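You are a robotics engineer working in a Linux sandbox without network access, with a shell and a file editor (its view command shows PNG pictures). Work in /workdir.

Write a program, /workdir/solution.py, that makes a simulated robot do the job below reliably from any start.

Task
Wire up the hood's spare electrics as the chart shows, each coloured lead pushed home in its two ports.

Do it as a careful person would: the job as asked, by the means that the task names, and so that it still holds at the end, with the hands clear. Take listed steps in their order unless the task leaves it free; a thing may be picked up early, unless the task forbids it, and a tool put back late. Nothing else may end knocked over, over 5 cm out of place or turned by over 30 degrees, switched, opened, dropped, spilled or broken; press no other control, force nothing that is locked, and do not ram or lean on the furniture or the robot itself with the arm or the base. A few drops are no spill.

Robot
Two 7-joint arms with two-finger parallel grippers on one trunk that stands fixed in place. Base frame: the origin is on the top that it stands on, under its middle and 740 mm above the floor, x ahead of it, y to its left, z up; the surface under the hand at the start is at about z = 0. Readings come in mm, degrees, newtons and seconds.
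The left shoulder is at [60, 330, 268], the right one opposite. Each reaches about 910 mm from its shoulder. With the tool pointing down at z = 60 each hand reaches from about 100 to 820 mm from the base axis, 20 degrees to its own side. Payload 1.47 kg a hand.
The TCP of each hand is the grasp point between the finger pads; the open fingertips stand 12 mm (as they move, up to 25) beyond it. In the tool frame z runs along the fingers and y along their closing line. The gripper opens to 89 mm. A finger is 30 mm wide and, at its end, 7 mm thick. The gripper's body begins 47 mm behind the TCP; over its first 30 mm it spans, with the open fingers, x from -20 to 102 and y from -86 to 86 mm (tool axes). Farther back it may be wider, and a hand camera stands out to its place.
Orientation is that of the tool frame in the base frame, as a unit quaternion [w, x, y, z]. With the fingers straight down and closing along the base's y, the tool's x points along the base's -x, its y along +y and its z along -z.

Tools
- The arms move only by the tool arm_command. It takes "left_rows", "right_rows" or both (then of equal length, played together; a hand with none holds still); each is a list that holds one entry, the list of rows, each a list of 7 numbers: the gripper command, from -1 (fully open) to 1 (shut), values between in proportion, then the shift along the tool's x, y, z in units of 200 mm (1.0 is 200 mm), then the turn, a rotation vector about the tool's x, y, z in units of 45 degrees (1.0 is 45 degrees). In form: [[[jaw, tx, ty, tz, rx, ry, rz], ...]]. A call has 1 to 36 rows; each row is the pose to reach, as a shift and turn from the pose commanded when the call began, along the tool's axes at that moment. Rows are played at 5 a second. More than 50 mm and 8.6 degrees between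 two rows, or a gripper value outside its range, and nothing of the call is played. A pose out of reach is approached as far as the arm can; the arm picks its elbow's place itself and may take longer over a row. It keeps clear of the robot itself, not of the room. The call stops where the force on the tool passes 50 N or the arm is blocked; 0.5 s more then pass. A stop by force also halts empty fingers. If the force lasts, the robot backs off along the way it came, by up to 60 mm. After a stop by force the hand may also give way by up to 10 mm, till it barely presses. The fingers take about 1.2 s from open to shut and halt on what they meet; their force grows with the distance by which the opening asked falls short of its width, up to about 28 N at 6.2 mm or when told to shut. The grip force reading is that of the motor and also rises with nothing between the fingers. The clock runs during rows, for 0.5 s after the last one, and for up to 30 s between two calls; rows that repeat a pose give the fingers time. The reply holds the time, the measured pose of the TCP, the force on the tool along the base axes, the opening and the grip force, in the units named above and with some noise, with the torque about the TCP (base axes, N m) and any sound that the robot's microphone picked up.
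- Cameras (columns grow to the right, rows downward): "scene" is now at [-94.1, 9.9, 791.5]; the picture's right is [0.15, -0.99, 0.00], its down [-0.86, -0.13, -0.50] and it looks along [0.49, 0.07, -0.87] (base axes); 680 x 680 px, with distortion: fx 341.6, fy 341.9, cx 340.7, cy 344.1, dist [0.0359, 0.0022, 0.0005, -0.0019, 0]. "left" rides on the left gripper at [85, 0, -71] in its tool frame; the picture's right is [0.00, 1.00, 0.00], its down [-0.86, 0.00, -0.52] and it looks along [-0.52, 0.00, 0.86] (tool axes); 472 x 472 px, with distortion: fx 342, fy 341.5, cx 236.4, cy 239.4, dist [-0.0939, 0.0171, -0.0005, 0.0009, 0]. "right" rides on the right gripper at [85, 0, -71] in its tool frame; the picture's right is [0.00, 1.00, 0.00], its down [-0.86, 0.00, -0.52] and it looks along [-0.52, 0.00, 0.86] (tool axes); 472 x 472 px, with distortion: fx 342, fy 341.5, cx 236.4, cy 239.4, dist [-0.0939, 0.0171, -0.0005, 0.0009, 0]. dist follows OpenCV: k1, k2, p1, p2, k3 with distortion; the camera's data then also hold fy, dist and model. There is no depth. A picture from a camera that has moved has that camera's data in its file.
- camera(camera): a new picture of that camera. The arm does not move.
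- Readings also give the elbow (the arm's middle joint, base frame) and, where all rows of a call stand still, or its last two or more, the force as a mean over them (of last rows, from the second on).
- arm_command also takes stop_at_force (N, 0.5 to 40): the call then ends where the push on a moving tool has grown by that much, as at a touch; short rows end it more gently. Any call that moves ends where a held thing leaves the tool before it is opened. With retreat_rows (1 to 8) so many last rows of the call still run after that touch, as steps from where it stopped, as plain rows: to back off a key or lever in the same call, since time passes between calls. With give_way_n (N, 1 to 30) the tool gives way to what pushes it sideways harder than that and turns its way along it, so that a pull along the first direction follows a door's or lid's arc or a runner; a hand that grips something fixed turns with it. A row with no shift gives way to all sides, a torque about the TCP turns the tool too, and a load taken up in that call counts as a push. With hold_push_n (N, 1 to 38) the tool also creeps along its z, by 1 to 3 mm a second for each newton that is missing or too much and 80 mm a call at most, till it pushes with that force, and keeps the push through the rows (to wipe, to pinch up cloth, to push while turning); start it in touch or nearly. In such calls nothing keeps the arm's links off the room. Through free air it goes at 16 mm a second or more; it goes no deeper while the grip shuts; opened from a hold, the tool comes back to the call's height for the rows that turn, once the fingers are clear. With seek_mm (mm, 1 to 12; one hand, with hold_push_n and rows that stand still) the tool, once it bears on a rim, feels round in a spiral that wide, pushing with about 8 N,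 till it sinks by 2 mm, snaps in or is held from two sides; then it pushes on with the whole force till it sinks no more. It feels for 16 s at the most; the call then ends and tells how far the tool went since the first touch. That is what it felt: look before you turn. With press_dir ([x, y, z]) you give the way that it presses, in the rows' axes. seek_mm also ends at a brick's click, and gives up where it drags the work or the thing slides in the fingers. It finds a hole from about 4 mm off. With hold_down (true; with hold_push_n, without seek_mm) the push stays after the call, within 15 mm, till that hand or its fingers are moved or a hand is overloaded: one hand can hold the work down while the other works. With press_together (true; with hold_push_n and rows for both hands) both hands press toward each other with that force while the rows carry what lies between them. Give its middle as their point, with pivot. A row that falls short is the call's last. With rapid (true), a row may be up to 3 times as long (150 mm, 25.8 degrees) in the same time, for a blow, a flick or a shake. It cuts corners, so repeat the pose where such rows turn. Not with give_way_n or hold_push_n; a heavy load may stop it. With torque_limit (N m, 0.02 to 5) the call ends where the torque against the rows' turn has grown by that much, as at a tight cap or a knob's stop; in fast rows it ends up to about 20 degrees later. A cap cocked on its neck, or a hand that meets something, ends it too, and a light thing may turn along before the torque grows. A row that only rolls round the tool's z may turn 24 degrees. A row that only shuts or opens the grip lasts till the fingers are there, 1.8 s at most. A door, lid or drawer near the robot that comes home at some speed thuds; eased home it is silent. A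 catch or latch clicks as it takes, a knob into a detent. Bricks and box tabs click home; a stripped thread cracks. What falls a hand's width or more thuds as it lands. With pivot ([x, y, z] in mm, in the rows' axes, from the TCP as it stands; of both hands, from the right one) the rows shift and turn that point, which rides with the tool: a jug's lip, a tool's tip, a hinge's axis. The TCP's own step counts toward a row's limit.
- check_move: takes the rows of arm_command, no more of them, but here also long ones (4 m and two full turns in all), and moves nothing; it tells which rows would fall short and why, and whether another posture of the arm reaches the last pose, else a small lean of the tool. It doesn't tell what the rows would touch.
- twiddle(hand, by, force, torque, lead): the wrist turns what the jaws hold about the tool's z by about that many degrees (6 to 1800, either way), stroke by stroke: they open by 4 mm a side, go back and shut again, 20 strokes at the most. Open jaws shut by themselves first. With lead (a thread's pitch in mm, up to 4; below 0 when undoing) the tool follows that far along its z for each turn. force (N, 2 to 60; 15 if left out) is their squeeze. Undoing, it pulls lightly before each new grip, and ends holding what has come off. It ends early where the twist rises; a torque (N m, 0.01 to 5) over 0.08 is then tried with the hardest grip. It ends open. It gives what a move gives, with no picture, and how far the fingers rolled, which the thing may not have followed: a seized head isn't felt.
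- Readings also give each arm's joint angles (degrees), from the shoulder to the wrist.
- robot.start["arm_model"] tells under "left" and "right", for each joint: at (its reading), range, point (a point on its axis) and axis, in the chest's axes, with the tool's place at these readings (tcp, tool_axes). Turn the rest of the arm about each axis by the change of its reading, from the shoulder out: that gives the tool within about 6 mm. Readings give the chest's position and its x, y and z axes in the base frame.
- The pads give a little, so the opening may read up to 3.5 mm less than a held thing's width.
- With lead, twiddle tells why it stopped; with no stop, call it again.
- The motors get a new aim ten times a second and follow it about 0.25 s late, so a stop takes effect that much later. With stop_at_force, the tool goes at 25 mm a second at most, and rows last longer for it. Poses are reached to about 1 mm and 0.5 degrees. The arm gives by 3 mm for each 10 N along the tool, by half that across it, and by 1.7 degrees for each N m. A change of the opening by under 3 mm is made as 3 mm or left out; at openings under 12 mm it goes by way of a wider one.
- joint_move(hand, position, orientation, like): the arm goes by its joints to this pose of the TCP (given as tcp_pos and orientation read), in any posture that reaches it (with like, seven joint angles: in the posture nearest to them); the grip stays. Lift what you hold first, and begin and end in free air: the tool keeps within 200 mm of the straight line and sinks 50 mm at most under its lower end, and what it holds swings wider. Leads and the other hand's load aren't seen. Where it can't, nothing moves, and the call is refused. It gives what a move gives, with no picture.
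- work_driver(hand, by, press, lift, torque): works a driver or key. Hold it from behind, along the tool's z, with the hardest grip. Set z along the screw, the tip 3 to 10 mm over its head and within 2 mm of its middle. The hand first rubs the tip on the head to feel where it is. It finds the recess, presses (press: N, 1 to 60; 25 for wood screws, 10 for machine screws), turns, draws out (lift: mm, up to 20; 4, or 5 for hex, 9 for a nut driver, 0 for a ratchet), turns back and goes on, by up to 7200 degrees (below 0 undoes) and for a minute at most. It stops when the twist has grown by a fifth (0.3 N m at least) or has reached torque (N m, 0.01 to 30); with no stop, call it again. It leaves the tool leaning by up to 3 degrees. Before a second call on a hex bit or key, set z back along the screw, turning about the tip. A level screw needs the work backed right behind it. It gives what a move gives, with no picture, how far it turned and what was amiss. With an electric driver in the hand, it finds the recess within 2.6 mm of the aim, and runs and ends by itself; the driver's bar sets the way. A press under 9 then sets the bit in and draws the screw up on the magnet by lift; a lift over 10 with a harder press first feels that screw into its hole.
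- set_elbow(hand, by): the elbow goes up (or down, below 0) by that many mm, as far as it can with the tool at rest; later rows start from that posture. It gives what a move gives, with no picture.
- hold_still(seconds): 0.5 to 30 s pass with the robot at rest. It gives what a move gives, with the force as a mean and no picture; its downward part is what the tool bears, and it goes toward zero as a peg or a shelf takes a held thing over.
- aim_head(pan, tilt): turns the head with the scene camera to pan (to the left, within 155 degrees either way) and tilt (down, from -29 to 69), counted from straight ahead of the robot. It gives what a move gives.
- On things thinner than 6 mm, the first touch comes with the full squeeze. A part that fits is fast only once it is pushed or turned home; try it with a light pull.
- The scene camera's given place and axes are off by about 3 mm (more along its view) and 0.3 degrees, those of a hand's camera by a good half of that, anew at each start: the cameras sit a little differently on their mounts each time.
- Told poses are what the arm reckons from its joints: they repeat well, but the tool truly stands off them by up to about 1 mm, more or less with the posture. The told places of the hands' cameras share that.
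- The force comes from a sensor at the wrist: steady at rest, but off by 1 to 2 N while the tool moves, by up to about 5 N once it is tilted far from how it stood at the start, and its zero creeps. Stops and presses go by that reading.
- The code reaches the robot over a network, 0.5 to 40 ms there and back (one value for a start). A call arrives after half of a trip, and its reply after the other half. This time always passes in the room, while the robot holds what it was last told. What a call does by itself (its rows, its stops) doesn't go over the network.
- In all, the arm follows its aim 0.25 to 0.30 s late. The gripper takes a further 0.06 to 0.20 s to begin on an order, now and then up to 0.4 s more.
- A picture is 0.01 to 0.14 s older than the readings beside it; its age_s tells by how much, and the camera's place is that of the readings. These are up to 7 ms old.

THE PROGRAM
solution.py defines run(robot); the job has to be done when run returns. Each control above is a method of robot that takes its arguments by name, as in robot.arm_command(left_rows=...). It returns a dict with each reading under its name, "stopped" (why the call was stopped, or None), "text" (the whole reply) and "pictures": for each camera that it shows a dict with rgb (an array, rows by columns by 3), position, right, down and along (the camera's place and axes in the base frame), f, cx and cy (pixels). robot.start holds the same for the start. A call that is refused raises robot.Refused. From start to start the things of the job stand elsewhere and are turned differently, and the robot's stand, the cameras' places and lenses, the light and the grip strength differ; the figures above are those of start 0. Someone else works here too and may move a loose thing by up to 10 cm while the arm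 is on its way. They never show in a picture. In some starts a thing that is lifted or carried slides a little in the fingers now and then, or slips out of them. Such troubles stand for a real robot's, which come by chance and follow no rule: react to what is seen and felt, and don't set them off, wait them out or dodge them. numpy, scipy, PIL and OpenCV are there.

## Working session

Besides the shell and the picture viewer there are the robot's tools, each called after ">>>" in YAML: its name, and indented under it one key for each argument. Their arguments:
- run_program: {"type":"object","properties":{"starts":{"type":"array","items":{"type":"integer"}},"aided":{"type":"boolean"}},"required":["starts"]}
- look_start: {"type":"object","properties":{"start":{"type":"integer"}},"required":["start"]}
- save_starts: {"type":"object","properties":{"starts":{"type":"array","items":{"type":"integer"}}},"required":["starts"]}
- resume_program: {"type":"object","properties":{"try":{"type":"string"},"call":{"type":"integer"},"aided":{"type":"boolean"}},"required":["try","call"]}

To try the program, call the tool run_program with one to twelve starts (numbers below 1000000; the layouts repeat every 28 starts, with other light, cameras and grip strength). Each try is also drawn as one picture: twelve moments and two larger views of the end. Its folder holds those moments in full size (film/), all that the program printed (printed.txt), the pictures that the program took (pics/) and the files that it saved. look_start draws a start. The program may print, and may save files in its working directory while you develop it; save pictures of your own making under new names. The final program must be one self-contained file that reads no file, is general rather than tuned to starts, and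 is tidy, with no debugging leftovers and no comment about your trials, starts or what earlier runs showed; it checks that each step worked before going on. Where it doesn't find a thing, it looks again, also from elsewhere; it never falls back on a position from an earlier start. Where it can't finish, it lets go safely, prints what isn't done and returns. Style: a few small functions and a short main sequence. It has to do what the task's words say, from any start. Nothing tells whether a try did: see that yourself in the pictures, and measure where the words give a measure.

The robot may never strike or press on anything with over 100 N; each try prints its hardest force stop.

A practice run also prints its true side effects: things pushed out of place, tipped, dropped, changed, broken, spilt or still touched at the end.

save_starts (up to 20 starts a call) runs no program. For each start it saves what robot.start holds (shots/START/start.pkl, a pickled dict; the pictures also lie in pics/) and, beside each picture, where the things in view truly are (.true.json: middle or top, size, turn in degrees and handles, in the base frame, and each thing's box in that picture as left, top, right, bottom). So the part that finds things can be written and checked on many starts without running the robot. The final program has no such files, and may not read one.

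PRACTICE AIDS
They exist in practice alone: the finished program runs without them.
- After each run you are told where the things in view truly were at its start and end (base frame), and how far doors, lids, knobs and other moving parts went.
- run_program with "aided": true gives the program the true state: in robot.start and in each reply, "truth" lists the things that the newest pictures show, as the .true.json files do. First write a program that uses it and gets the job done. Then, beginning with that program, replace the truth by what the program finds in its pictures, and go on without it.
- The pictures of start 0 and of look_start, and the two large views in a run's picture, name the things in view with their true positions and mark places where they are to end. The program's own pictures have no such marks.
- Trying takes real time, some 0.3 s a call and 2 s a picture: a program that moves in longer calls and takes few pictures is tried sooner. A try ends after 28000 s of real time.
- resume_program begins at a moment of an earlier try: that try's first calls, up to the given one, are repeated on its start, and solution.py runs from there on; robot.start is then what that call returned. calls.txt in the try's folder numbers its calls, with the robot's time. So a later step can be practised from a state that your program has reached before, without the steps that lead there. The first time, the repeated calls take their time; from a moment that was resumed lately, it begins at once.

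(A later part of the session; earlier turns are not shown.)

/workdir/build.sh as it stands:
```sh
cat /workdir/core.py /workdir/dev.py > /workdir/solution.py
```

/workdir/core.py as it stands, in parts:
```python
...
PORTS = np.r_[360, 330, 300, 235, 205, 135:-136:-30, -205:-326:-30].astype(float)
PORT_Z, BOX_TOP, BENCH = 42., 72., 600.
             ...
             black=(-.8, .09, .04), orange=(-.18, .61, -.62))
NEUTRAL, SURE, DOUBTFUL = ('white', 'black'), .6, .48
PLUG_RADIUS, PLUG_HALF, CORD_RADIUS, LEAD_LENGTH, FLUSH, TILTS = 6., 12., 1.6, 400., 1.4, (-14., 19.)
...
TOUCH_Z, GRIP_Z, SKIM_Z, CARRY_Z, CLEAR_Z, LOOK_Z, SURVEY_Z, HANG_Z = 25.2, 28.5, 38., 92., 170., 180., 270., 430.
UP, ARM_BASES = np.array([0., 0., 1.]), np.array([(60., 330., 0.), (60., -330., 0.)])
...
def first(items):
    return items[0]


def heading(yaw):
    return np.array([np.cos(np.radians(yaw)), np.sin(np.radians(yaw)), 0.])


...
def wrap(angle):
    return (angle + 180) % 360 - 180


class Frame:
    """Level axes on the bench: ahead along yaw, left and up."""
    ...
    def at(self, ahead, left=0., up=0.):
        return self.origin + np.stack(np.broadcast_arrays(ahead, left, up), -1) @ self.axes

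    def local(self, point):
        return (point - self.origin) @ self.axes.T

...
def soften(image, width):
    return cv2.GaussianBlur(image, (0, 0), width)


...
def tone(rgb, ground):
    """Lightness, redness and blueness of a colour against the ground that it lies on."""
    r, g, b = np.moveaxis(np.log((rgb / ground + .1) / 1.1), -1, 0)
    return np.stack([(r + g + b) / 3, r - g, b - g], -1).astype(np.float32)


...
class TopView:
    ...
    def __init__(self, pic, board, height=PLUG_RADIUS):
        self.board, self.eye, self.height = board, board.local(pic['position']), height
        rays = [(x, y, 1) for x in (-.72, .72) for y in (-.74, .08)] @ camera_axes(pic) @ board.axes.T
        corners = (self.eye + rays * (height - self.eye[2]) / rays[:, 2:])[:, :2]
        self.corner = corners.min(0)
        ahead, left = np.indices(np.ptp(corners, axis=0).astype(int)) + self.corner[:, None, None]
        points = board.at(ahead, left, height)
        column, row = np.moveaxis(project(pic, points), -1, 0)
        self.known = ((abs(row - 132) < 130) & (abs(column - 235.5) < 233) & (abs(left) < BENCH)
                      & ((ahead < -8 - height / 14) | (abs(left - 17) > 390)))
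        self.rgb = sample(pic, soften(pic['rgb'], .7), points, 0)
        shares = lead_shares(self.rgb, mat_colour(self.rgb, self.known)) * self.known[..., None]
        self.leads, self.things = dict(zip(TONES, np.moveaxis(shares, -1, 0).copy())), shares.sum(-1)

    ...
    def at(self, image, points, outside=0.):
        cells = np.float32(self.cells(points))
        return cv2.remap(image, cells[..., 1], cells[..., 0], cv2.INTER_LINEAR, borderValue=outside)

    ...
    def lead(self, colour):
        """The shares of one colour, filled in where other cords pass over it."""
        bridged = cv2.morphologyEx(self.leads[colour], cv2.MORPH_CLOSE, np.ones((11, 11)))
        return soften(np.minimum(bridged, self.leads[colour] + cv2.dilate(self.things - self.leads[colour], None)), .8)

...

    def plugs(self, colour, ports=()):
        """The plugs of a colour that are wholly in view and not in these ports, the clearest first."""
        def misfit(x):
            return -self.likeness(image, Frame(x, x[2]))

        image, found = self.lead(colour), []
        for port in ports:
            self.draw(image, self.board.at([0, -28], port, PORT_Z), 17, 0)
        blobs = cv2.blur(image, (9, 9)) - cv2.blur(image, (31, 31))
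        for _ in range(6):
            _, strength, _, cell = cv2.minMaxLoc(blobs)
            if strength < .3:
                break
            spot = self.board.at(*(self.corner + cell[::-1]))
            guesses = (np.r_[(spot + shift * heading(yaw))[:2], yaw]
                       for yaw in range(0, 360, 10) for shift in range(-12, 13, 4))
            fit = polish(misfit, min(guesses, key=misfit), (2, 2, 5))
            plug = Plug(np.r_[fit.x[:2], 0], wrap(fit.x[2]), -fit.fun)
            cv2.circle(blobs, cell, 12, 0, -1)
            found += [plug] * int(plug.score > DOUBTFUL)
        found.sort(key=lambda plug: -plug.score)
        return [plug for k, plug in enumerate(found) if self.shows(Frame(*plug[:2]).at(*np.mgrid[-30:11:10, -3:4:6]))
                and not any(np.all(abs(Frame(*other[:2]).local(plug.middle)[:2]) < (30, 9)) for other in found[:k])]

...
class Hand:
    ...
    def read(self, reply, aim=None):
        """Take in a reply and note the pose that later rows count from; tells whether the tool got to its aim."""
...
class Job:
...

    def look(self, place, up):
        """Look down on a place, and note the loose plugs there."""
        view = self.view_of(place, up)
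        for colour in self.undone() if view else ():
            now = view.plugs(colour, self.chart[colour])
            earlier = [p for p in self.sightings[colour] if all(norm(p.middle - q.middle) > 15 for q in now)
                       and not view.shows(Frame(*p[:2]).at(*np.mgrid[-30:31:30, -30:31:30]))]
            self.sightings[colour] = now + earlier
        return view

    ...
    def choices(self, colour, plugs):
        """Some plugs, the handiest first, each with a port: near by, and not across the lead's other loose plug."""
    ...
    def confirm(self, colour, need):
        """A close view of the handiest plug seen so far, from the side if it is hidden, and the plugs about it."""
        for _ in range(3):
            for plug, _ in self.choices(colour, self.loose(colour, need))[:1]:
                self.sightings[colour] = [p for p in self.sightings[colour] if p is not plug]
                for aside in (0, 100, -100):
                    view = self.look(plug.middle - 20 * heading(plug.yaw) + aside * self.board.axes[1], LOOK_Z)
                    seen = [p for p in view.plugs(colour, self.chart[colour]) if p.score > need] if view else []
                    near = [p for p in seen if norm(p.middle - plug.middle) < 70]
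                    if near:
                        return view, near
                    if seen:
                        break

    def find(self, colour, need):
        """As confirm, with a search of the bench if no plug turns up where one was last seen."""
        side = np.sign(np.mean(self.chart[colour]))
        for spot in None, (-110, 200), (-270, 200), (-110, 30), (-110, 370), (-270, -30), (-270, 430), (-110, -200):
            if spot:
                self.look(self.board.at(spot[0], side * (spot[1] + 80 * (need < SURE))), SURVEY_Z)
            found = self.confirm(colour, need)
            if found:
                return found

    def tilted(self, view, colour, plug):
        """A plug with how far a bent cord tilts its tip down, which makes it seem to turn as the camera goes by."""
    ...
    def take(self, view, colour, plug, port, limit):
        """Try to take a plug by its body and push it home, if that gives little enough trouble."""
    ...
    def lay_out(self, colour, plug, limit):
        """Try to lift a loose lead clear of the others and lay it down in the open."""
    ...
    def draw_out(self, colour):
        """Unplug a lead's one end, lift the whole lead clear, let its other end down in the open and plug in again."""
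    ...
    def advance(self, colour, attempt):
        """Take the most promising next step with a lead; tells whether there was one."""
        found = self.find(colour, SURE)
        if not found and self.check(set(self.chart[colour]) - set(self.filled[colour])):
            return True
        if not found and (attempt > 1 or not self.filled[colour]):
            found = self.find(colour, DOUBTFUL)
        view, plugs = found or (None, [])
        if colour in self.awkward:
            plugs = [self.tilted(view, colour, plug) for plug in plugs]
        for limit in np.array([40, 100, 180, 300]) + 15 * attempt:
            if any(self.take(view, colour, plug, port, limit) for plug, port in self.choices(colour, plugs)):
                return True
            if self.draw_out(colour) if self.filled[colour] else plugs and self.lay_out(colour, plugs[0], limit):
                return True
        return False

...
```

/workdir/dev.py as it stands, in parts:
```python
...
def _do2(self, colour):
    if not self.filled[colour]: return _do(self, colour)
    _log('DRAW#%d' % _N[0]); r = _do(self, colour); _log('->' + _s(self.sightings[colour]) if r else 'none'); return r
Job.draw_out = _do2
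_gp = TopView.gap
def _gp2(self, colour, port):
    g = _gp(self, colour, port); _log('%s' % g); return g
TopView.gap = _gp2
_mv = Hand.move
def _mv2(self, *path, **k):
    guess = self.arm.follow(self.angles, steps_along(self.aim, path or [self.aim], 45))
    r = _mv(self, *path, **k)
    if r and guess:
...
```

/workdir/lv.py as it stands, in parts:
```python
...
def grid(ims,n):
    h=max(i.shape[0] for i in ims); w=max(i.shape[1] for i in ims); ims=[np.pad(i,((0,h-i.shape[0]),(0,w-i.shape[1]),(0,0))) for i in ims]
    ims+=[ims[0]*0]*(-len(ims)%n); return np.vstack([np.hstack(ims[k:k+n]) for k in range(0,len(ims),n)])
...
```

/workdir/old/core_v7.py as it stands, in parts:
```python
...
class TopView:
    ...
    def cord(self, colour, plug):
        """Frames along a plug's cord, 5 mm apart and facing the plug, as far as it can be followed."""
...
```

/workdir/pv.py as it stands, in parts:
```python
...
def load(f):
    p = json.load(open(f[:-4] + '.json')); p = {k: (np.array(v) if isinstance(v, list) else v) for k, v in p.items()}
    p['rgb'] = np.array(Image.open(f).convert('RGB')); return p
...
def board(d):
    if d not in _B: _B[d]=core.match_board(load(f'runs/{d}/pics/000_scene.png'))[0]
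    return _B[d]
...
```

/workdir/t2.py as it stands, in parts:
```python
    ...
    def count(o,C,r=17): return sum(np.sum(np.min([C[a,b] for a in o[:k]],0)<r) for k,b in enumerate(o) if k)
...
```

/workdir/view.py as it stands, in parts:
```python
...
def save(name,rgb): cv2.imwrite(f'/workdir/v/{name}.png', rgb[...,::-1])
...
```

View /workdir/v/a.png

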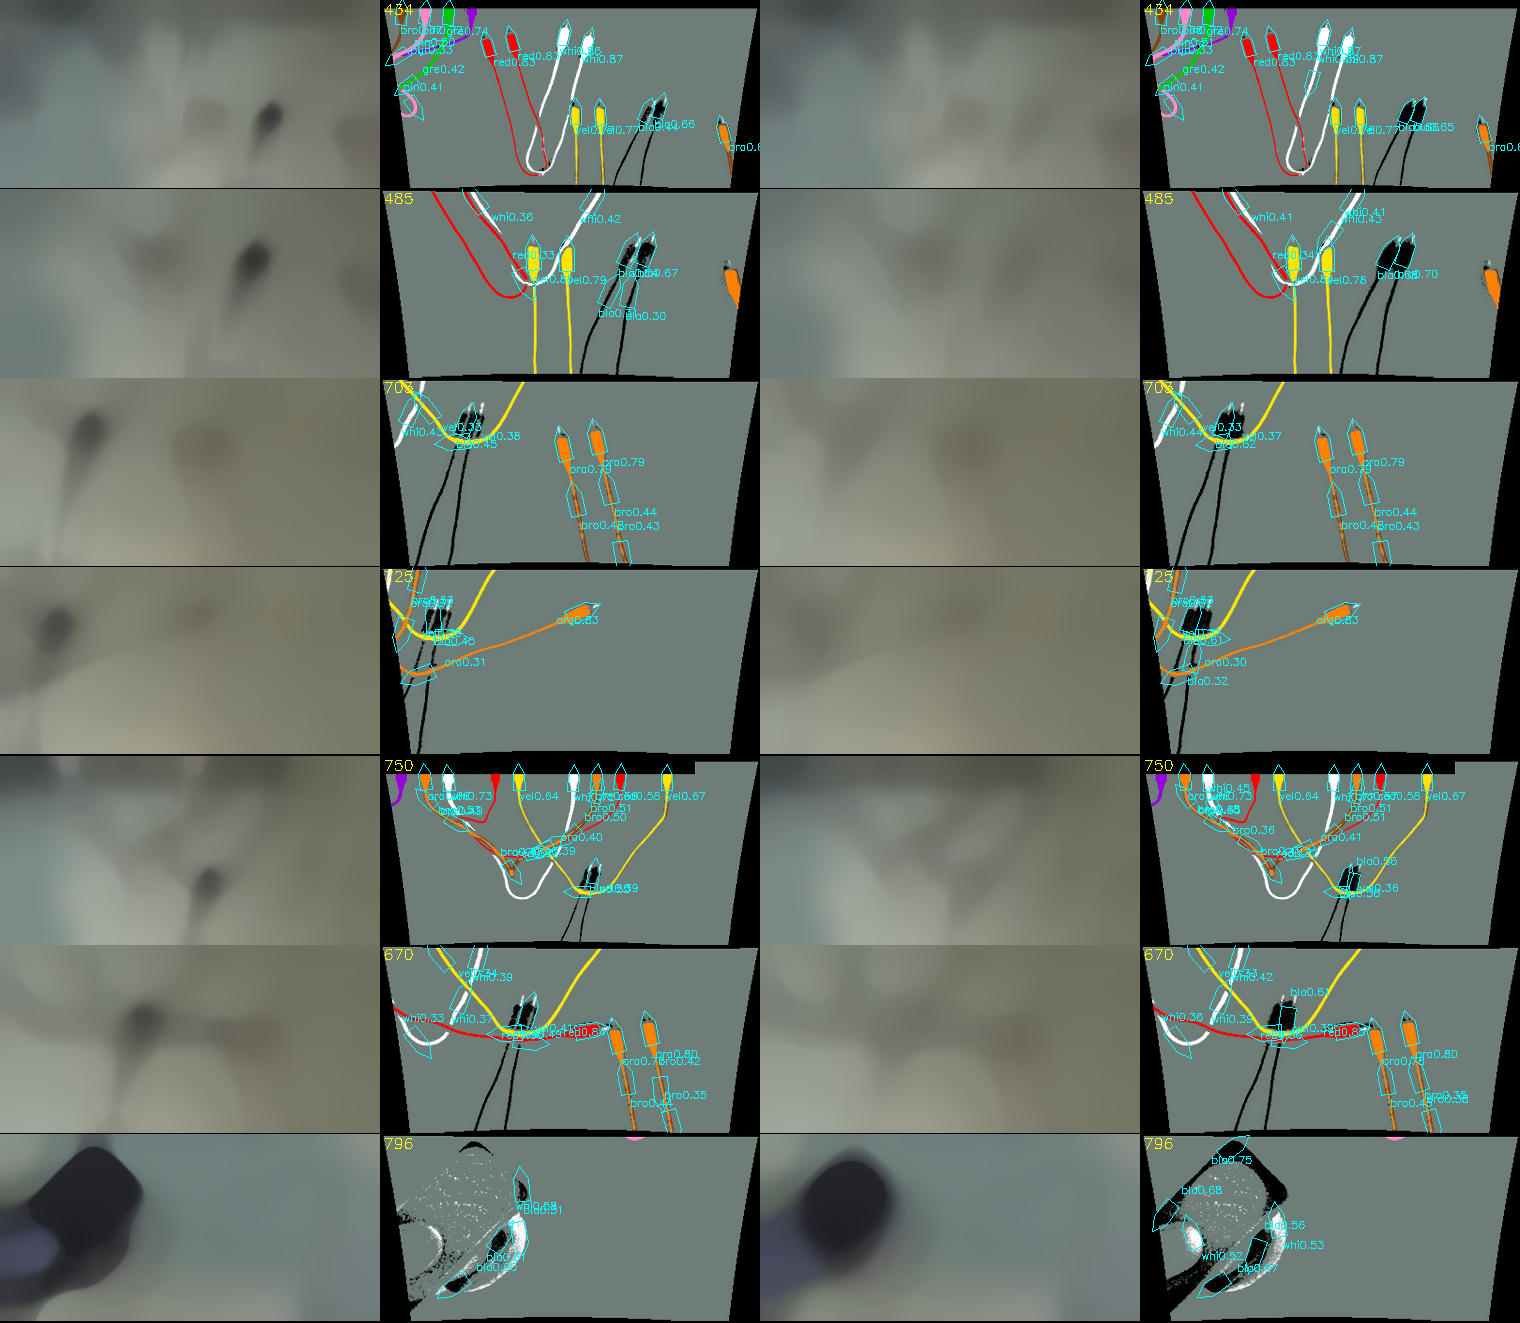

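```bash
cd /workdir && cat > reg.py <<'E'
import core, lv, numpy as np, cv2, glob, pickle, sys, mt
from core import *
from multiprocessing import Pool
cv2.setNumThreads(1)
def closing(rgb, known):
    off = tone(rgb, np.median(rgb[known], 0) + 1.)
    dark = cv2.morphologyEx(off[..., 0].copy(), cv2.MORPH_BLACKHAT, np.ones((41, 41)))
    plain = cv2.erode(np.float32(known & (norm(off[..., 1:], axis=-1) < .25) & (dark < .4)), np.ones((3, 3)))[..., None]
    filled = soften(rgb * plain, 12) / (soften(plain, 12)[..., None] + 1e-9)
    return cv2.medianBlur(np.where(plain > 0, rgb, filled).astype(np.uint8), 41) + 1.
VAR=dict(old=mt.old,new=mt.new,clo=closing)
def one(f):
    r={}
    for k,fn in VAR.items():
        core.mat_colour=fn; V=lv.lv(f)
        if V.height!=6: return f,None
        r[k]=[(c,V.board.local(p.middle)[:2],wrap(p.yaw-V.board.yaw),float(p.score),p.middle) for c in ('black','white','brown','green') for p in V.plugs(c,PORTS)]
    return f,r
if __name__=='__main__':
    fs=sorted(glob.glob('runs/03[0-3]_*/view*.pkl'))[::5]
    print(len(fs))
    with Pool(2) as P: R=[x for x in P.imap(one,fs,8) if x[1]]
    pickle.dump(R,open('reg.pkl','wb'))
E
time timeout 570 python reg.py
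```

```text
523
real	9m30.016s
user	0m0.660s
sys	0m0.176s
```

```bash
cd /workdir && pkill -f reg.py; OMP_NUM_THREADS=1 OPENBLAS_NUM_THREADS=1 python - <<'E'
import reg, glob, time
fs=sorted(glob.glob('runs/03[0-3]_*/view*.pkl'))[::5]
for f in fs[:4]:
    t=time.time(); reg.one(f); print(time.time()-t)
E
uptime
```

```text
4.003900051116943
2.8159823417663574
2.5865983963012695
2.122974395751953
 17:05:43 up 18:07,  0 users,  load average: 1.81, 1.76, 1.12
```

```bash
cd /workdir && time OMP_NUM_THREADS=1 OPENBLAS_NUM_THREADS=1 python reg.py
```

```text
523
Still running in the background as job /tmp/bash_jobs.1000/ffaddec6d430 (pid 15292).
```

```bash
cd /workdir && cat > rega.py <<'E'
import pickle, numpy as np, collections
R=pickle.load(open('reg.pkl','rb')); print(len(R))
for var in [k for k in R[0][1] if k!='old']:
    print('==',var); ds=collections.defaultdict(list); gained=[]; lost=[]
    for f,r in R:
        for a,b,out in ((r['old'],r[var],lost),(r[var],r['old'],gained)):
            for p in a:
                m=[q for q in b if q[0]==p[0] and np.linalg.norm(q[1]-p[1])<6]
                if m and out is lost: ds[p[0]].append((m[0][3]-p[3],np.linalg.norm(m[0][1]-p[1]),abs((m[0][2]-p[2]+180)%360-180),p[3]))
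                if not m: out.append((f[5:],p[0],p[1].round().tolist(),round(p[2]),round(p[3],2),round(np.linalg.norm(p[4]))))
    for c,d in ds.items():
        d=np.array(d); s=d[d[:,3]>.6]; print(c,len(d),len(s),'dscore',np.percentile(s[:,0],(1,10,50,90,99)).round(3),'shift',np.percentile(s[:,1],(50,90,99)).round(2),'turn',np.percentile(s[:,2],(50,90,99)).round(1))
    print('gained',len(gained),'lost',len(lost))
    for g in gained:
        if g[4]>.53: print(' +',g)
    for g in lost:
        if g[4]>.53: print(' -',g)
E
python rega.py
```

```text
463
== new
white 195 150 dscore [-0.039 -0.006  0.001  0.013  0.041] shift [0.1  0.41 1.65] turn [0.1 0.5 2.6]
brown 177 142 dscore [-0.014 -0.003  0.002  0.019  0.059] shift [0.06 0.22 0.58] turn [0.1 0.5 1.3]
black 192 166 dscore [-0.071 -0.022  0.014  0.059  0.119] shift [0.25 0.89 4.58] turn [ 0.2  1.3 62.9]
green 185 142 dscore [-0.027 -0.002 -0.     0.001  0.004] shift [0.05 0.12 0.41] turn [0.  0.2 0.3]
gained 92 lost 26
 + ('030_start226/view036.pkl', 'white', [-394.0, -297.0], -158, 0.6, 394)
 + ('030_start228/view030.pkl', 'black', [-440.0, 107.0], -92, 0.61, 41)
 + ('030_start228/view030.pkl', 'black', [-451.0, 94.0], -152, 0.54, 48)
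 + ('030_start230/view017.pkl', 'green', [-47.0, 154.0], 2, 0.6, 470)
 + ('030_start230/view037.pkl', 'black', [-160.0, -248.0], 0, 0.54, 357)
 + ('030_start236/view013.pkl', 'black', [-433.0, 94.0], -86, 0.59, 30)
 + ('030_start236/view038.pkl', 'black', [-506.0, 88.0], 82, 0.6, 40)
 + ('030_start260/view013.pkl', 'black', [-155.0, -236.0], 143, 0.59, 537)
 + ('030_start260/view013.pkl', 'black', [-160.0, -220.0], 164, 0.58, 520)
 + ('030_start260/view013.pkl', 'black', [-191.0, -206.0], -26, 0.58, 501)
 + ('030_start260/view023.pkl', 'black', [-161.0, -210.0], -20, 0.66, 511)
 + ('030_start260/view023.pkl', 'black', [-154.0, -225.0], -7, 0.65, 527)
 + ('030_start260/view033.pkl', 'black', [-152.0, -214.0], -21, 0.64, 517)
 + ('030_start260/view043.pkl', 'black', [-146.0, -223.0], 88, 0.58, 527)
 + ('030_start260/view053.pkl', 'black', [-152.0, -218.0], -13, 0.63, 520)
 + ('030_start260/view058.pkl', 'black', [-152.0, -219.0], -13, 0.66, 521)
 + ('030_start260/view063.pkl', 'black', [-167.0, -214.0], -14, 0.6, 513)
 + ('030_start266/view020.pkl', 'black', [-210.0, -176.0], 171, 0.56, 370)
 + ('030_start266/view045.pkl', 'black', [-54.0, -232.0], -43, 0.74, 523)
 + ('030_start266/view055.pkl', 'black', [-88.0, -206.0], -56, 0.54, 481)
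 + ('030_start266/view070.pkl', 'black', [-119.0, -168.0], 134, 0.6, 433)
 + ('031_start287/view011.pkl', 'black', [-468.0, 96.0], 5, 0.56, 14)
 + ('031_start293/view036.pkl', 'white', [-82.0, -33.0], 178, 0.54, 404)
 + ('031_start302/view037.pkl', 'black', [-170.0, -267.0], 168, 0.74, 391)
 + ('031_start305/view042.pkl', 'black', [-365.0, -80.0], -103, 0.66, 85)
 + ('032_start309/view022.pkl', 'black', [-385.0, 42.0], 86, 0.62, 28)
 + ('032_start309/view022.pkl', 'black', [-387.0, -5.0], -90, 0.56, 53)
 + ('032_start309/view037.pkl', 'black', [-160.0, -324.0], -158, 0.54, 444)
 + ('032_start313/view051.pkl', 'black', [-168.0, -193.0], 178, 0.69, 377)
 + ('032_start316/view002.pkl', 'black', [-230.0, 232.0], -49, 0.57, 67)
 + ('032_start316/view002.pkl', 'white', [-34.0, 441.0], -60, 0.62, 275)
 + ('032_start322/view034.pkl', 'black', [-63.0, -221.0], 149, 0.58, 509)
 + ('032_start329/view027.pkl', 'white', [-72.0, -142.0], -30, 0.65, 432)
 + ('032_start329/view032.pkl', 'brown', [-25.0, -370.0], -30, 0.58, 600)
 + ('032_start329/view037.pkl', 'white', [-364.0, -329.0], -125, 0.54, 383)
 + ('032_start329/view057.pkl', 'black', [-472.0, 53.0], 171, 0.59, 14)
 + ('033_start338/view018.pkl', 'black', [-188.0, 79.0], 157, 0.58, 277)
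 + ('033_start340/view040.pkl', 'black', [-98.0, -147.0], -39, 0.55, 466)
 + ('033_start342/view011.pkl', 'black', [-446.0, -88.0], 30, 0.57, 32)
 + ('033_start342/view041.pkl', 'black', [-461.0, -52.0], 13, 0.57, 11)
 + ('033_start358/view035.pkl', 'green', [-120.0, 89.0], -76, 0.58, 358)
 + ('033_start358/view040.pkl', 'green', [-119.0, 107.0], -156, 0.59, 365)
 + ('033_start358/view045.pkl', 'green', [-116.0, 99.0], 120, 0.54, 366)
 + ('033_start358/view065.pkl', 'green', [-139.0, -2.0], 30, 0.58, 326)
 + ('033_start358/view085.pkl', 'black', [-133.0, -282.0], -52, 0.66, 428)
 + ('033_start358/view095.pkl', 'white', [-394.0, -289.0], 161, 0.68, 287)
 + ('033_start358/view100.pkl', 'white', [-406.0, -283.0], 168, 0.71, 279)
 + ('033_start358/view120.pkl', 'green', [-148.0, 13.0], -164, 0.59, 318)
 - ('030_start260/view043.pkl', 'black', [-155.0, -232.0], -15, 0.6, 533)
 - ('030_start260/view053.pkl', 'black', [-161.0, -219.0], -176, 0.56, 519)
 - ('030_start260/view058.pkl', 'black', [-149.0, -227.0], -62, 0.57, 530)
 - ('030_start266/view070.pkl', 'black', [-110.0, -175.0], -73, 0.57, 445)
 - ('032_start309/view012.pkl', 'white', [-332.0, -239.0], 150, 0.57, 291)
 - ('032_start329/view027.pkl', 'white', [-82.0, -136.0], -30, 0.62, 420)
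 - ('033_start342/view041.pkl', 'black', [-476.0, -52.0], 169, 0.55, 15)
 - ('033_start345/view019.pkl', 'black', [-74.0, -258.0], -17, 0.6, 524)
 - ('033_start350/view024.pkl', 'black', [-187.0, 119.0], 88, 0.69, 277)
 - ('033_start358/view035.pkl', 'green', [-124.0, 81.0], 21, 0.56, 352)
 - ('033_start358/view065.pkl', 'green', [-129.0, 3.0], 26, 0.63, 336)
 - ('033_start358/view065.pkl', 'green', [-134.0, 14.0], -132, 0.58, 331)
 - ('033_start358/view095.pkl', 'white', [-385.0, -290.0], 153, 0.64, 290)
 - ('033_start358/view120.pkl', 'green', [-140.0, 15.0], 28, 0.73, 326)
 - ('033_start358/view120.pkl', 'green', [-160.0, 24.0], -137, 0.63, 307)
== clo
white 176 141 dscore [-0.308 -0.237 -0.117 -0.021 -0.001] shift [0.71 1.65 2.65] turn [  0.6   1.6 170.5]
brown 177 142 dscore [-0.015 -0.003  0.001  0.015  0.042] shift [0.05 0.22 0.48] turn [0.1 0.4 1.1]
black 191 165 dscore [-0.065 -0.017  0.012  0.054  0.117] shift [0.24 0.88 2.12] turn [0.2 1.2 5.4]
green 186 143 dscore [-0.019 -0.001 -0.     0.001  0.004] shift [0.04 0.12 0.28] turn [0.1 0.2 0.4]
gained 67 lost 45
 + ('030_start228/view030.pkl', 'black', [-440.0, 106.0], -93, 0.65, 42)
 + ('030_start230/view017.pkl', 'green', [-47.0, 154.0], 2, 0.6, 470)
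 + ('030_start230/view037.pkl', 'black', [-159.0, -248.0], 0, 0.58, 357)
 + ('030_start236/view013.pkl', 'black', [-433.0, 93.0], -86, 0.56, 30)
 + ('030_start236/view038.pkl', 'black', [-506.0, 88.0], 82, 0.62, 40)
 + ('030_start243/view002.pkl', 'black', [-195.0, 122.0], 177, 0.66, 270)
 + ('030_start260/view013.pkl', 'black', [-156.0, -235.0], 142, 0.59, 536)
 + ('030_start260/view013.pkl', 'black', [-160.0, -220.0], 164, 0.58, 520)
 + ('030_start260/view013.pkl', 'black', [-190.0, -206.0], -26, 0.57, 502)
 + ('030_start260/view023.pkl', 'black', [-161.0, -210.0], -20, 0.66, 511)
 + ('030_start260/view023.pkl', 'black', [-154.0, -225.0], -7, 0.63, 527)
 + ('030_start260/view033.pkl', 'black', [-152.0, -214.0], -20, 0.65, 517)
 + ('030_start260/view043.pkl', 'black', [-146.0, -223.0], 90, 0.58, 526)
 + ('030_start260/view053.pkl', 'black', [-152.0, -218.0], -13, 0.64, 520)
 + ('030_start260/view058.pkl', 'black', [-152.0, -219.0], -13, 0.66, 521)
 + ('030_start260/view063.pkl', 'black', [-167.0, -214.0], -14, 0.61, 513)
 + ('030_start266/view020.pkl', 'black', [-214.0, -175.0], 170, 0.57, 367)
 + ('030_start266/view045.pkl', 'black', [-55.0, -232.0], -43, 0.75, 523)
 + ('030_start266/view055.pkl', 'black', [-88.0, -206.0], -55, 0.54, 481)
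 + ('031_start287/view011.pkl', 'black', [-494.0, 94.0], 175, 0.6, 28)
 + ('031_start302/view037.pkl', 'black', [-170.0, -267.0], 168, 0.74, 391)
 + ('032_start309/view012.pkl', 'white', [-322.0, -245.0], -27, 0.55, 299)
 + ('032_start309/view022.pkl', 'black', [-385.0, 42.0], 86, 0.62, 28)
 + ('032_start316/view002.pkl', 'black', [-230.0, 228.0], 60, 0.57, 71)
 + ('032_start316/view027.pkl', 'white', [-39.0, -102.0], -11, 0.59, 453)
 + ('032_start322/view034.pkl', 'black', [-71.0, -234.0], -55, 0.61, 510)
 + ('032_start322/view034.pkl', 'black', [-63.0, -221.0], 149, 0.58, 509)
 + ('032_start329/view032.pkl', 'brown', [-25.0, -370.0], -30, 0.58, 600)
 + ('032_start329/view057.pkl', 'black', [-472.0, 53.0], 171, 0.6, 14)
 + ('033_start338/view018.pkl', 'black', [-188.0, 79.0], 157, 0.57, 277)
 + ('033_start340/view035.pkl', 'white', [-116.0, -139.0], -44, 0.54, 447)
 + ('033_start340/view040.pkl', 'black', [-99.0, -146.0], -39, 0.54, 465)
 + ('033_start358/view035.pkl', 'green', [-120.0, 90.0], -76, 0.57, 358)
 + ('033_start358/view040.pkl', 'green', [-119.0, 107.0], -156, 0.59, 365)
 + ('033_start358/view045.pkl', 'green', [-116.0, 99.0], 120, 0.54, 366)
 + ('033_start358/view065.pkl', 'green', [-132.0, 8.0], 164, 0.59, 333)
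 + ('033_start358/view085.pkl', 'black', [-133.0, -282.0], -52, 0.66, 428)
 + ('033_start358/view120.pkl', 'green', [-146.0, 12.0], -156, 0.61, 319)
 - ('030_start226/view026.pkl', 'white', [-96.0, -106.0], -6, 0.85, 417)
 - ('030_start226/view036.pkl', 'white', [-389.0, -185.0], 156, 0.55, 285)
 - ('030_start228/view025.pkl', 'white', [-108.0, -109.0], 2, 0.82, 434)
 - ('030_start230/view017.pkl', 'white', [-128.0, -111.0], 8, 0.86, 340)
 - ('030_start243/view002.pkl', 'black', [-186.0, 122.0], -2, 0.63, 279)
 - ('030_start260/view043.pkl', 'black', [-155.0, -232.0], -15, 0.6, 533)
 - ('030_start260/view053.pkl', 'black', [-161.0, -219.0], -176, 0.56, 519)
 - ('030_start260/view058.pkl', 'black', [-149.0, -227.0], -62, 0.57, 530)
 - ('031_start300/view042.pkl', 'white', [-118.0, -110.0], 16, 0.57, 427)
 - ('032_start308/view007.pkl', 'white', [-96.0, -78.0], 7, 0.58, 374)
 - ('032_start309/view012.pkl', 'white', [-332.0, -239.0], 150, 0.57, 291)
 - ('032_start316/view017.pkl', 'white', [-44.0, -100.0], -13, 0.8, 449)
 - ('032_start316/view027.pkl', 'white', [-46.0, -102.0], -11, 0.88, 450)
 - ('033_start340/view035.pkl', 'white', [-103.0, -150.0], -42, 0.57, 464)
 - ('033_start342/view016.pkl', 'white', [-127.0, -114.0], 5, 0.62, 342)
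 - ('033_start345/view019.pkl', 'black', [-74.0, -258.0], -17, 0.6, 524)
 - ('033_start345/view019.pkl', 'white', [-78.0, -134.0], 2, 0.85, 447)
 - ('033_start345/view019.pkl', 'white', [-80.0, -97.0], 4, 0.8, 428)
 - ('033_start345/view024.pkl', 'white', [-78.0, -136.0], 0, 0.73, 448)
 - ('033_start350/view024.pkl', 'black', [-187.0, 119.0], 88, 0.69, 277)
 - ('033_start354/view016.pkl', 'white', [-89.0, -137.0], 0, 0.86, 499)
 - ('033_start358/view035.pkl', 'green', [-124.0, 81.0], 21, 0.56, 352)
 - ('033_start358/view065.pkl', 'green', [-129.0, 3.0], 26, 0.63, 336)
 - ('033_start358/view065.pkl', 'green', [-134.0, 14.0], -132, 0.58, 331)
 - ('033_start358/view075.pkl', 'white', [-63.0, -129.0], -17, 0.55, 418)
 - ('033_start358/view095.pkl', 'white', [-385.0, -290.0], 153, 0.64, 290)
 - ('033_start358/view120.pkl', 'green', [-140.0, 15.0], 28, 0.73, 326)
```

```bash
cd /workdir && cat > cmpv.py <<'E'
import core, lv, mt, numpy as np, cv2, sys
from view import save
cases=[('030_start230',17,'green',-47,154),('030_start230',37,'black',-160,-248),('030_start266',20,'black',-210,-176),('030_start266',45,'black',-54,-232),('030_start266',55,'black',-88,-206),('030_start266',70,'black',-119,-168),('031_start302',37,'black',-170,-267),('032_start313',51,'black',-168,-193),('032_start309',37,'black',-160,-324),('032_start322',34,'black',-63,-221),('032_start329',27,'white',-72,-142),('033_start345',19,'black',-74,-258),('033_start358',85,'black',-133,-282),('033_start358',120,'green',-148,13),('033_start358',65,'green',-139,-2),('033_start340',40,'black',-98,-147),('030_start260',13,'black',-160,-220),('030_start260',43,'black',-146,-223),('033_start338',18,'black',-188,79),('033_start358',100,'white',-406,-283),('031_start293',36,'white',-82,-33)]
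ims=[]
for d,n,c,a,v in cases:
    for j,f in enumerate((mt.old,mt.old,mt.new)):
        core.mat_colour=f
        if j!=1: V=lv.lv(f'runs/{d}/view{n:03d}.pkl')
        A,L=np.mgrid[a+55:a-55:-.7,v+55:v-55:-.7]; P=V.board.at(A,L,6)
        if j==0: im=np.clip(V.at(V.rgb,P)*(120/np.median(V.rgb[V.known])),0,255).astype(np.uint8); cv2.putText(im,f'{d[9:]}:{n} {c}',(2,12),0,.4,(255,255,0))
        else:
            im=np.uint8(np.dstack([V.at(V.lead(c),P)*200]*3))
            for p in V.plugs(c,core.PORTS):
                Q=V.board.local(core.Frame(*p[:2]).at(*np.array([(-12,7),(12,7),(26,0),(12,-7),(-12,-7)]).T))
                px=np.int32(np.c_[(v+55-Q[:,1])/.7,(a+55-Q[:,0])/.7]); cv2.polylines(im,[px],True,(0,255,0)); cv2.putText(im,'%.2f'%p.score,tuple(px[2].tolist()),0,.4,(255,80,80))
        ims.append(im)
save('a',lv.grid(ims,9))
E
python cmpv.py
```

```text
(no output)
```

View /workdir/v/a.png

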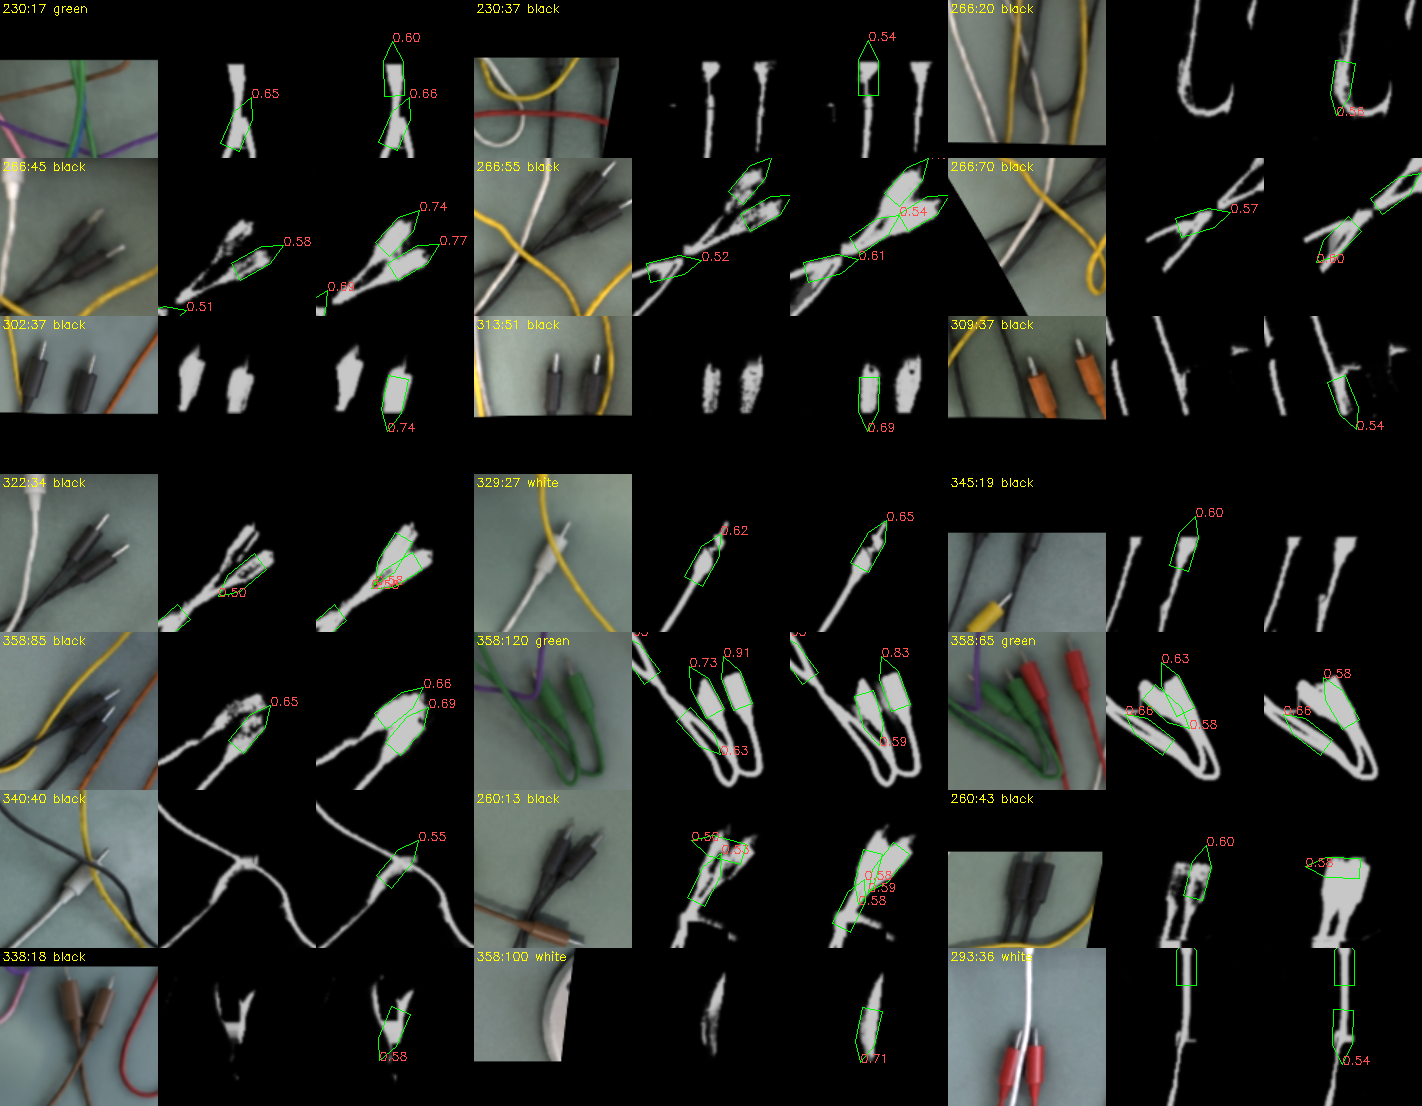

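```bash
cd /workdir && python - <<'E'
s=open('core.py').read()
def rep(a,b):
    global s
    assert s.count(a)==1,(a,s.count(a)); s=s.replace(a,b)
rep("NEUTRAL, SURE, DOUBTFUL = ('white', 'black'), .6, .48","NEUTRAL, SURE, DOUBTFUL, FAINT = ('white', 'black'), .6, .48, .36")
rep("""        self.known = ((abs(row - 132) < 130) & (abs(column - 235.5) < 233) & (abs(left) < BENCH)
                      & ((ahead < -8 - height / 14) | (abs(left - 17) > 390)))
""","""        off_robot = norm((points[:, :, None] - [(0, 0, 0), *ARM_BASES])[..., :2], axis=-1) > (115, 72, 72)
        self.known = ((abs(row - 132) < 130) & (abs(column - 235.5) < 233) & (abs(left) < BENCH)
                      & ((ahead < -8 - height / 14) | (abs(left - 17) > 390)) & off_robot.all(-1))
""")
rep('''    def plugs(self, colour, ports=()):
        """The plugs of a colour that are wholly in view and not in these ports, the clearest first."""''',
'''    def plugs(self, colour, ports=(), need=DOUBTFUL):
        """The plugs of a colour that are clear enough, wholly in view and not in these ports, the clearest first."""''')
rep("int(plug.score > DOUBTFUL)","int(plug.score > need)")
rep("""            now = view.plugs(colour, self.chart[colour])
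""","""            now = view.plugs(colour, self.chart[colour], FAINT)
""")
rep("seen = [p for p in view.plugs(colour, self.chart[colour]) if p.score > need] if view else []","seen = view.plugs(colour, self.chart[colour], need) if view else []")
rep("""        if not found and (attempt > 1 or not self.filled[colour]):
            found = self.find(colour, DOUBTFUL)
        view, plugs = found or (None, [])
        if colour in self.awkward:
            plugs = [self.tilted(view, colour, plug) for plug in plugs]
        for limit in np.array([40, 100, 180, 300]) + 15 * attempt:
            if any(self.take(view, colour, plug, port, limit) for plug, port in self.choices(colour, plugs)):
                return True
            if self.draw_out(colour) if self.filled[colour] else plugs and self.lay_out(colour, plugs[0], limit):
""","""        if not self.filled[colour]:
            found = found or self.find(colour, DOUBTFUL) or self.find(colour, FAINT)
        elif attempt > 1:
            found = found or self.find(colour, DOUBTFUL)
        view, seen = found or (None, [])
        plugs = [self.tilted(view, colour, p) if colour in self.awkward else p for p in seen if p.score > DOUBTFUL]
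        for limit in np.array([40, 100, 180, 300]) + 15 * attempt:
            if any(self.take(view, colour, plug, port, limit) for plug, port in self.choices(colour, plugs)):
                return True
            if self.draw_out(colour) if self.filled[colour] else seen and self.lay_out(colour, seen[0], limit):
""")
open('core.py','w').write(s)
E
awk 'length>120' core.py
cat > t9.py <<'E'
import core, pv, glob, os, numpy as np
from core import *
d='034_start372'
ns=sorted(int(os.path.basename(f).split('_')[0]) for f in glob.glob(f'runs/{d}/pics/*.png'))
for n in [n for n in ns if 700<n<860 or 1069<=n<1180]:
    V=pv.view(d,n)
    print(n,[(V.board.local(p.middle)[:2].round().astype(int).tolist(),round(wrap(p.yaw-V.board.yaw)),round(float(p.score),2)) for p in V.plugs('black',[-75,-295],FAINT)])
E
python t9.py
```

```text
703 [([-158, -219], -22, 0.45)]
725 [([-158, -220], 3, 0.45)]
750 [([-153, -228], -11, 0.55)]
754 [([-160, -225], -65, 0.42)]
759 [([-158, -233], -20, 0.52), ([-157, -216], 158, 0.48), ([-240, -209], 167, 0.36)]
764 [([-156, -221], -26, 0.43)]
771 []
777 []
782 []
787 []
792 []
796 []
804 []
808 []
813 []
817 [([-542, 122], 97, 0.37)]
822 []
826 []
831 []
835 []
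842 []
847 []
851 []
855 []
1069 [([-161, -229], 167, 0.48)]
1073 [([-160, -227], 170, 0.44)]
1077 [([-154, -230], -16, 0.52)]
1081 [([-160, -225], -69, 0.41)]
1086 [([-155, -217], -13, 0.54), ([-157, -233], -19, 0.5)]
1091 [([-157, -221], -29, 0.45)]
1097 []
1103 [([-162, -219], 104, 0.38)]
1108 []
1113 []
1119 []
1123 []
1130 []
1134 []
1138 []
1142 []
1146 []
1150 []
1154 []
1158 []
1164 []
1169 []
1173 []
1177 []
```

```bash
cd /workdir && python - <<'E'
s=open('core.py').read()
def rep(a,b):
    global s
    assert s.count(a)==1,(a,s.count(a)); s=s.replace(a,b)
rep("    def look(self, place, up):","    def look(self, place, up, need=DOUBTFUL):")
rep("now = view.plugs(colour, self.chart[colour], FAINT)","now = view.plugs(colour, self.chart[colour], min(need, DOUBTFUL))")
rep("view = self.look(plug.middle - 20 * heading(plug.yaw) + aside * self.board.axes[1], LOOK_Z)","view = self.look(plug.middle - 20 * heading(plug.yaw) + aside * self.board.axes[1], LOOK_Z, need)")
rep("self.look(self.board.at(spot[0], side * (spot[1] + 80 * (need < SURE))), SURVEY_Z)","self.look(self.board.at(spot[0], side * (spot[1] + 80 * (need == DOUBTFUL))), SURVEY_Z, need)")
rep('''        """Take the most promising next step with a lead; tells whether there was one."""''','''        """Take the most promising next step with a lead, if there is one. Unclear plugs are left for their cord."""''')
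open('core.py','w').write(s)
E
awk 'length>120' core.py; sed -n 80,200p dev.py; diff old/core_v12.py core.py; sh build.sh; python mock.py 7 2>&1 | tail -2; python mock.py 8 2>&1 | tail -2
```

```text
< truncated: earlier output is in /tmp/bash_jobs.1000/8082bb131b83/stdout >
_N[1]); _log('   # took %.0f' % (_time.time() - t)); return r
Job.lay_out = _sh2
_do = Job.draw_out
def _do2(self, colour):
    if not self.filled[colour]: return _do(self, colour)
    _log('DRAW#%d' % _N[0]); r = _do(self, colour); _log('->' + _s(self.sightings[colour]) if r else 'none'); return r
Job.draw_out = _do2
_gp = TopView.gap
def _gp2(self, colour, port):
    g = _gp(self, colour, port); _log('%s' % g); return g
TopView.gap = _gp2
_mv = Hand.move
def _mv2(self, *path, **k):
    guess = self.arm.follow(self.angles, steps_along(self.aim, path or [self.aim], 45))
    r = _mv(self, *path, **k)
    if r and guess:
        e = norm(self.arm.forward(guess[-1])[2][3] - self.arm.forward(self.angles)[2][3])
        if e > 70: _log('ELBOW#%d off %.0f' % (_N[0], e))
    return r
Hand.move = _mv2
_run = run
def run(robot):
    try: _run(_Robot(robot))
    except Exception:
        _log(_tb.format_exc()); print(_tb.format_exc()[-600:])
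    _log('real %.0f s' % (_time.time() - _T0))
27c27
< NEUTRAL, SURE, DOUBTFUL = ('white', 'black'), .6, .48
---
> NEUTRAL, SURE, DOUBTFUL, FAINT = ('white', 'black'), .6, .48, .36
288a289
>         off_robot = norm((points[:, :, None] - [(0, 0, 0), *ARM_BASES])[..., :2], axis=-1) > (115, 72, 72)
290c291
<                       & ((ahead < -8 - height / 14) | (abs(left - 17) > 390)))
---
>                       & ((ahead < -8 - height / 14) | (abs(left - 17) > 390)) & off_robot.all(-1))
319,320c320,321
<     def plugs(self, colour, ports=()):
<         """The plugs of a colour that are wholly in view and not in these ports, the clearest first."""
---
>     def plugs(self, colour, ports=(), need=DOUBTFUL):
>         """The plugs of a colour that are clear enough, wholly in view and not in these ports, the clearest first."""
338c339
<             found += [plug] * int(plug.score > DOUBTFUL)
---
>             found += [plug] * int(plug.score > need)
804c805
<     def look(self, place, up):
---
>     def look(self, place, up, need=DOUBTFUL):
808c809
<             now = view.plugs(colour, self.chart[colour])
---
>             now = view.plugs(colour, self.chart[colour], min(need, DOUBTFUL))
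843,844c844,845
<                     view = self.look(plug.middle - 20 * heading(plug.yaw) + aside * self.board.axes[1], LOOK_Z)
<                     seen = [p for p in view.plugs(colour, self.chart[colour]) if p.score > need] if view else []
---
>                     view = self.look(plug.middle - 20 * heading(plug.yaw) + aside * self.board.axes[1], LOOK_Z, need)
>                     seen = view.plugs(colour, self.chart[colour], need) if view else []
856c857
<                 self.look(self.board.at(spot[0], side * (spot[1] + 80 * (need < SURE))), SURVEY_Z)
---
>                 self.look(self.board.at(spot[0], side * (spot[1] + 80 * (need == DOUBTFUL))), SURVEY_Z, need)
983c984
<         """Take the most promising next step with a lead; tells whether there was one."""
---
>         """Take the most promising next step with a lead, if there is one. Unclear plugs are left for their cord."""
987,991c988,993
<         if not found and (attempt > 1 or not self.filled[colour]):
<             found = self.find(colour, DOUBTFUL)
<         view, plugs = found or (None, [])
<         if colour in self.awkward:
<             plugs = [self.tilted(view, colour, plug) for plug in plugs]
---
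>         if not self.filled[colour]:
>             found = found or self.find(colour, DOUBTFUL) or self.find(colour, FAINT)
>         elif attempt > 1:
>             found = found or self.find(colour, DOUBTFUL)
>         view, seen = found or (None, [])
>         plugs = [self.tilted(view, colour, p) if colour in self.awkward else p for p in seen if p.score > DOUBTFUL]
995c997
<             if self.draw_out(colour) if self.filled[colour] else plugs and self.lay_out(colour, plugs[0], limit):
---
>             if self.draw_out(colour) if self.filled[colour] else seen and self.lay_out(colour, seen[0], limit):
All leads are wired and checked.
Still running in the background as job /tmp/bash_jobs.1000/8082bb131b83 (pid 15379).
```

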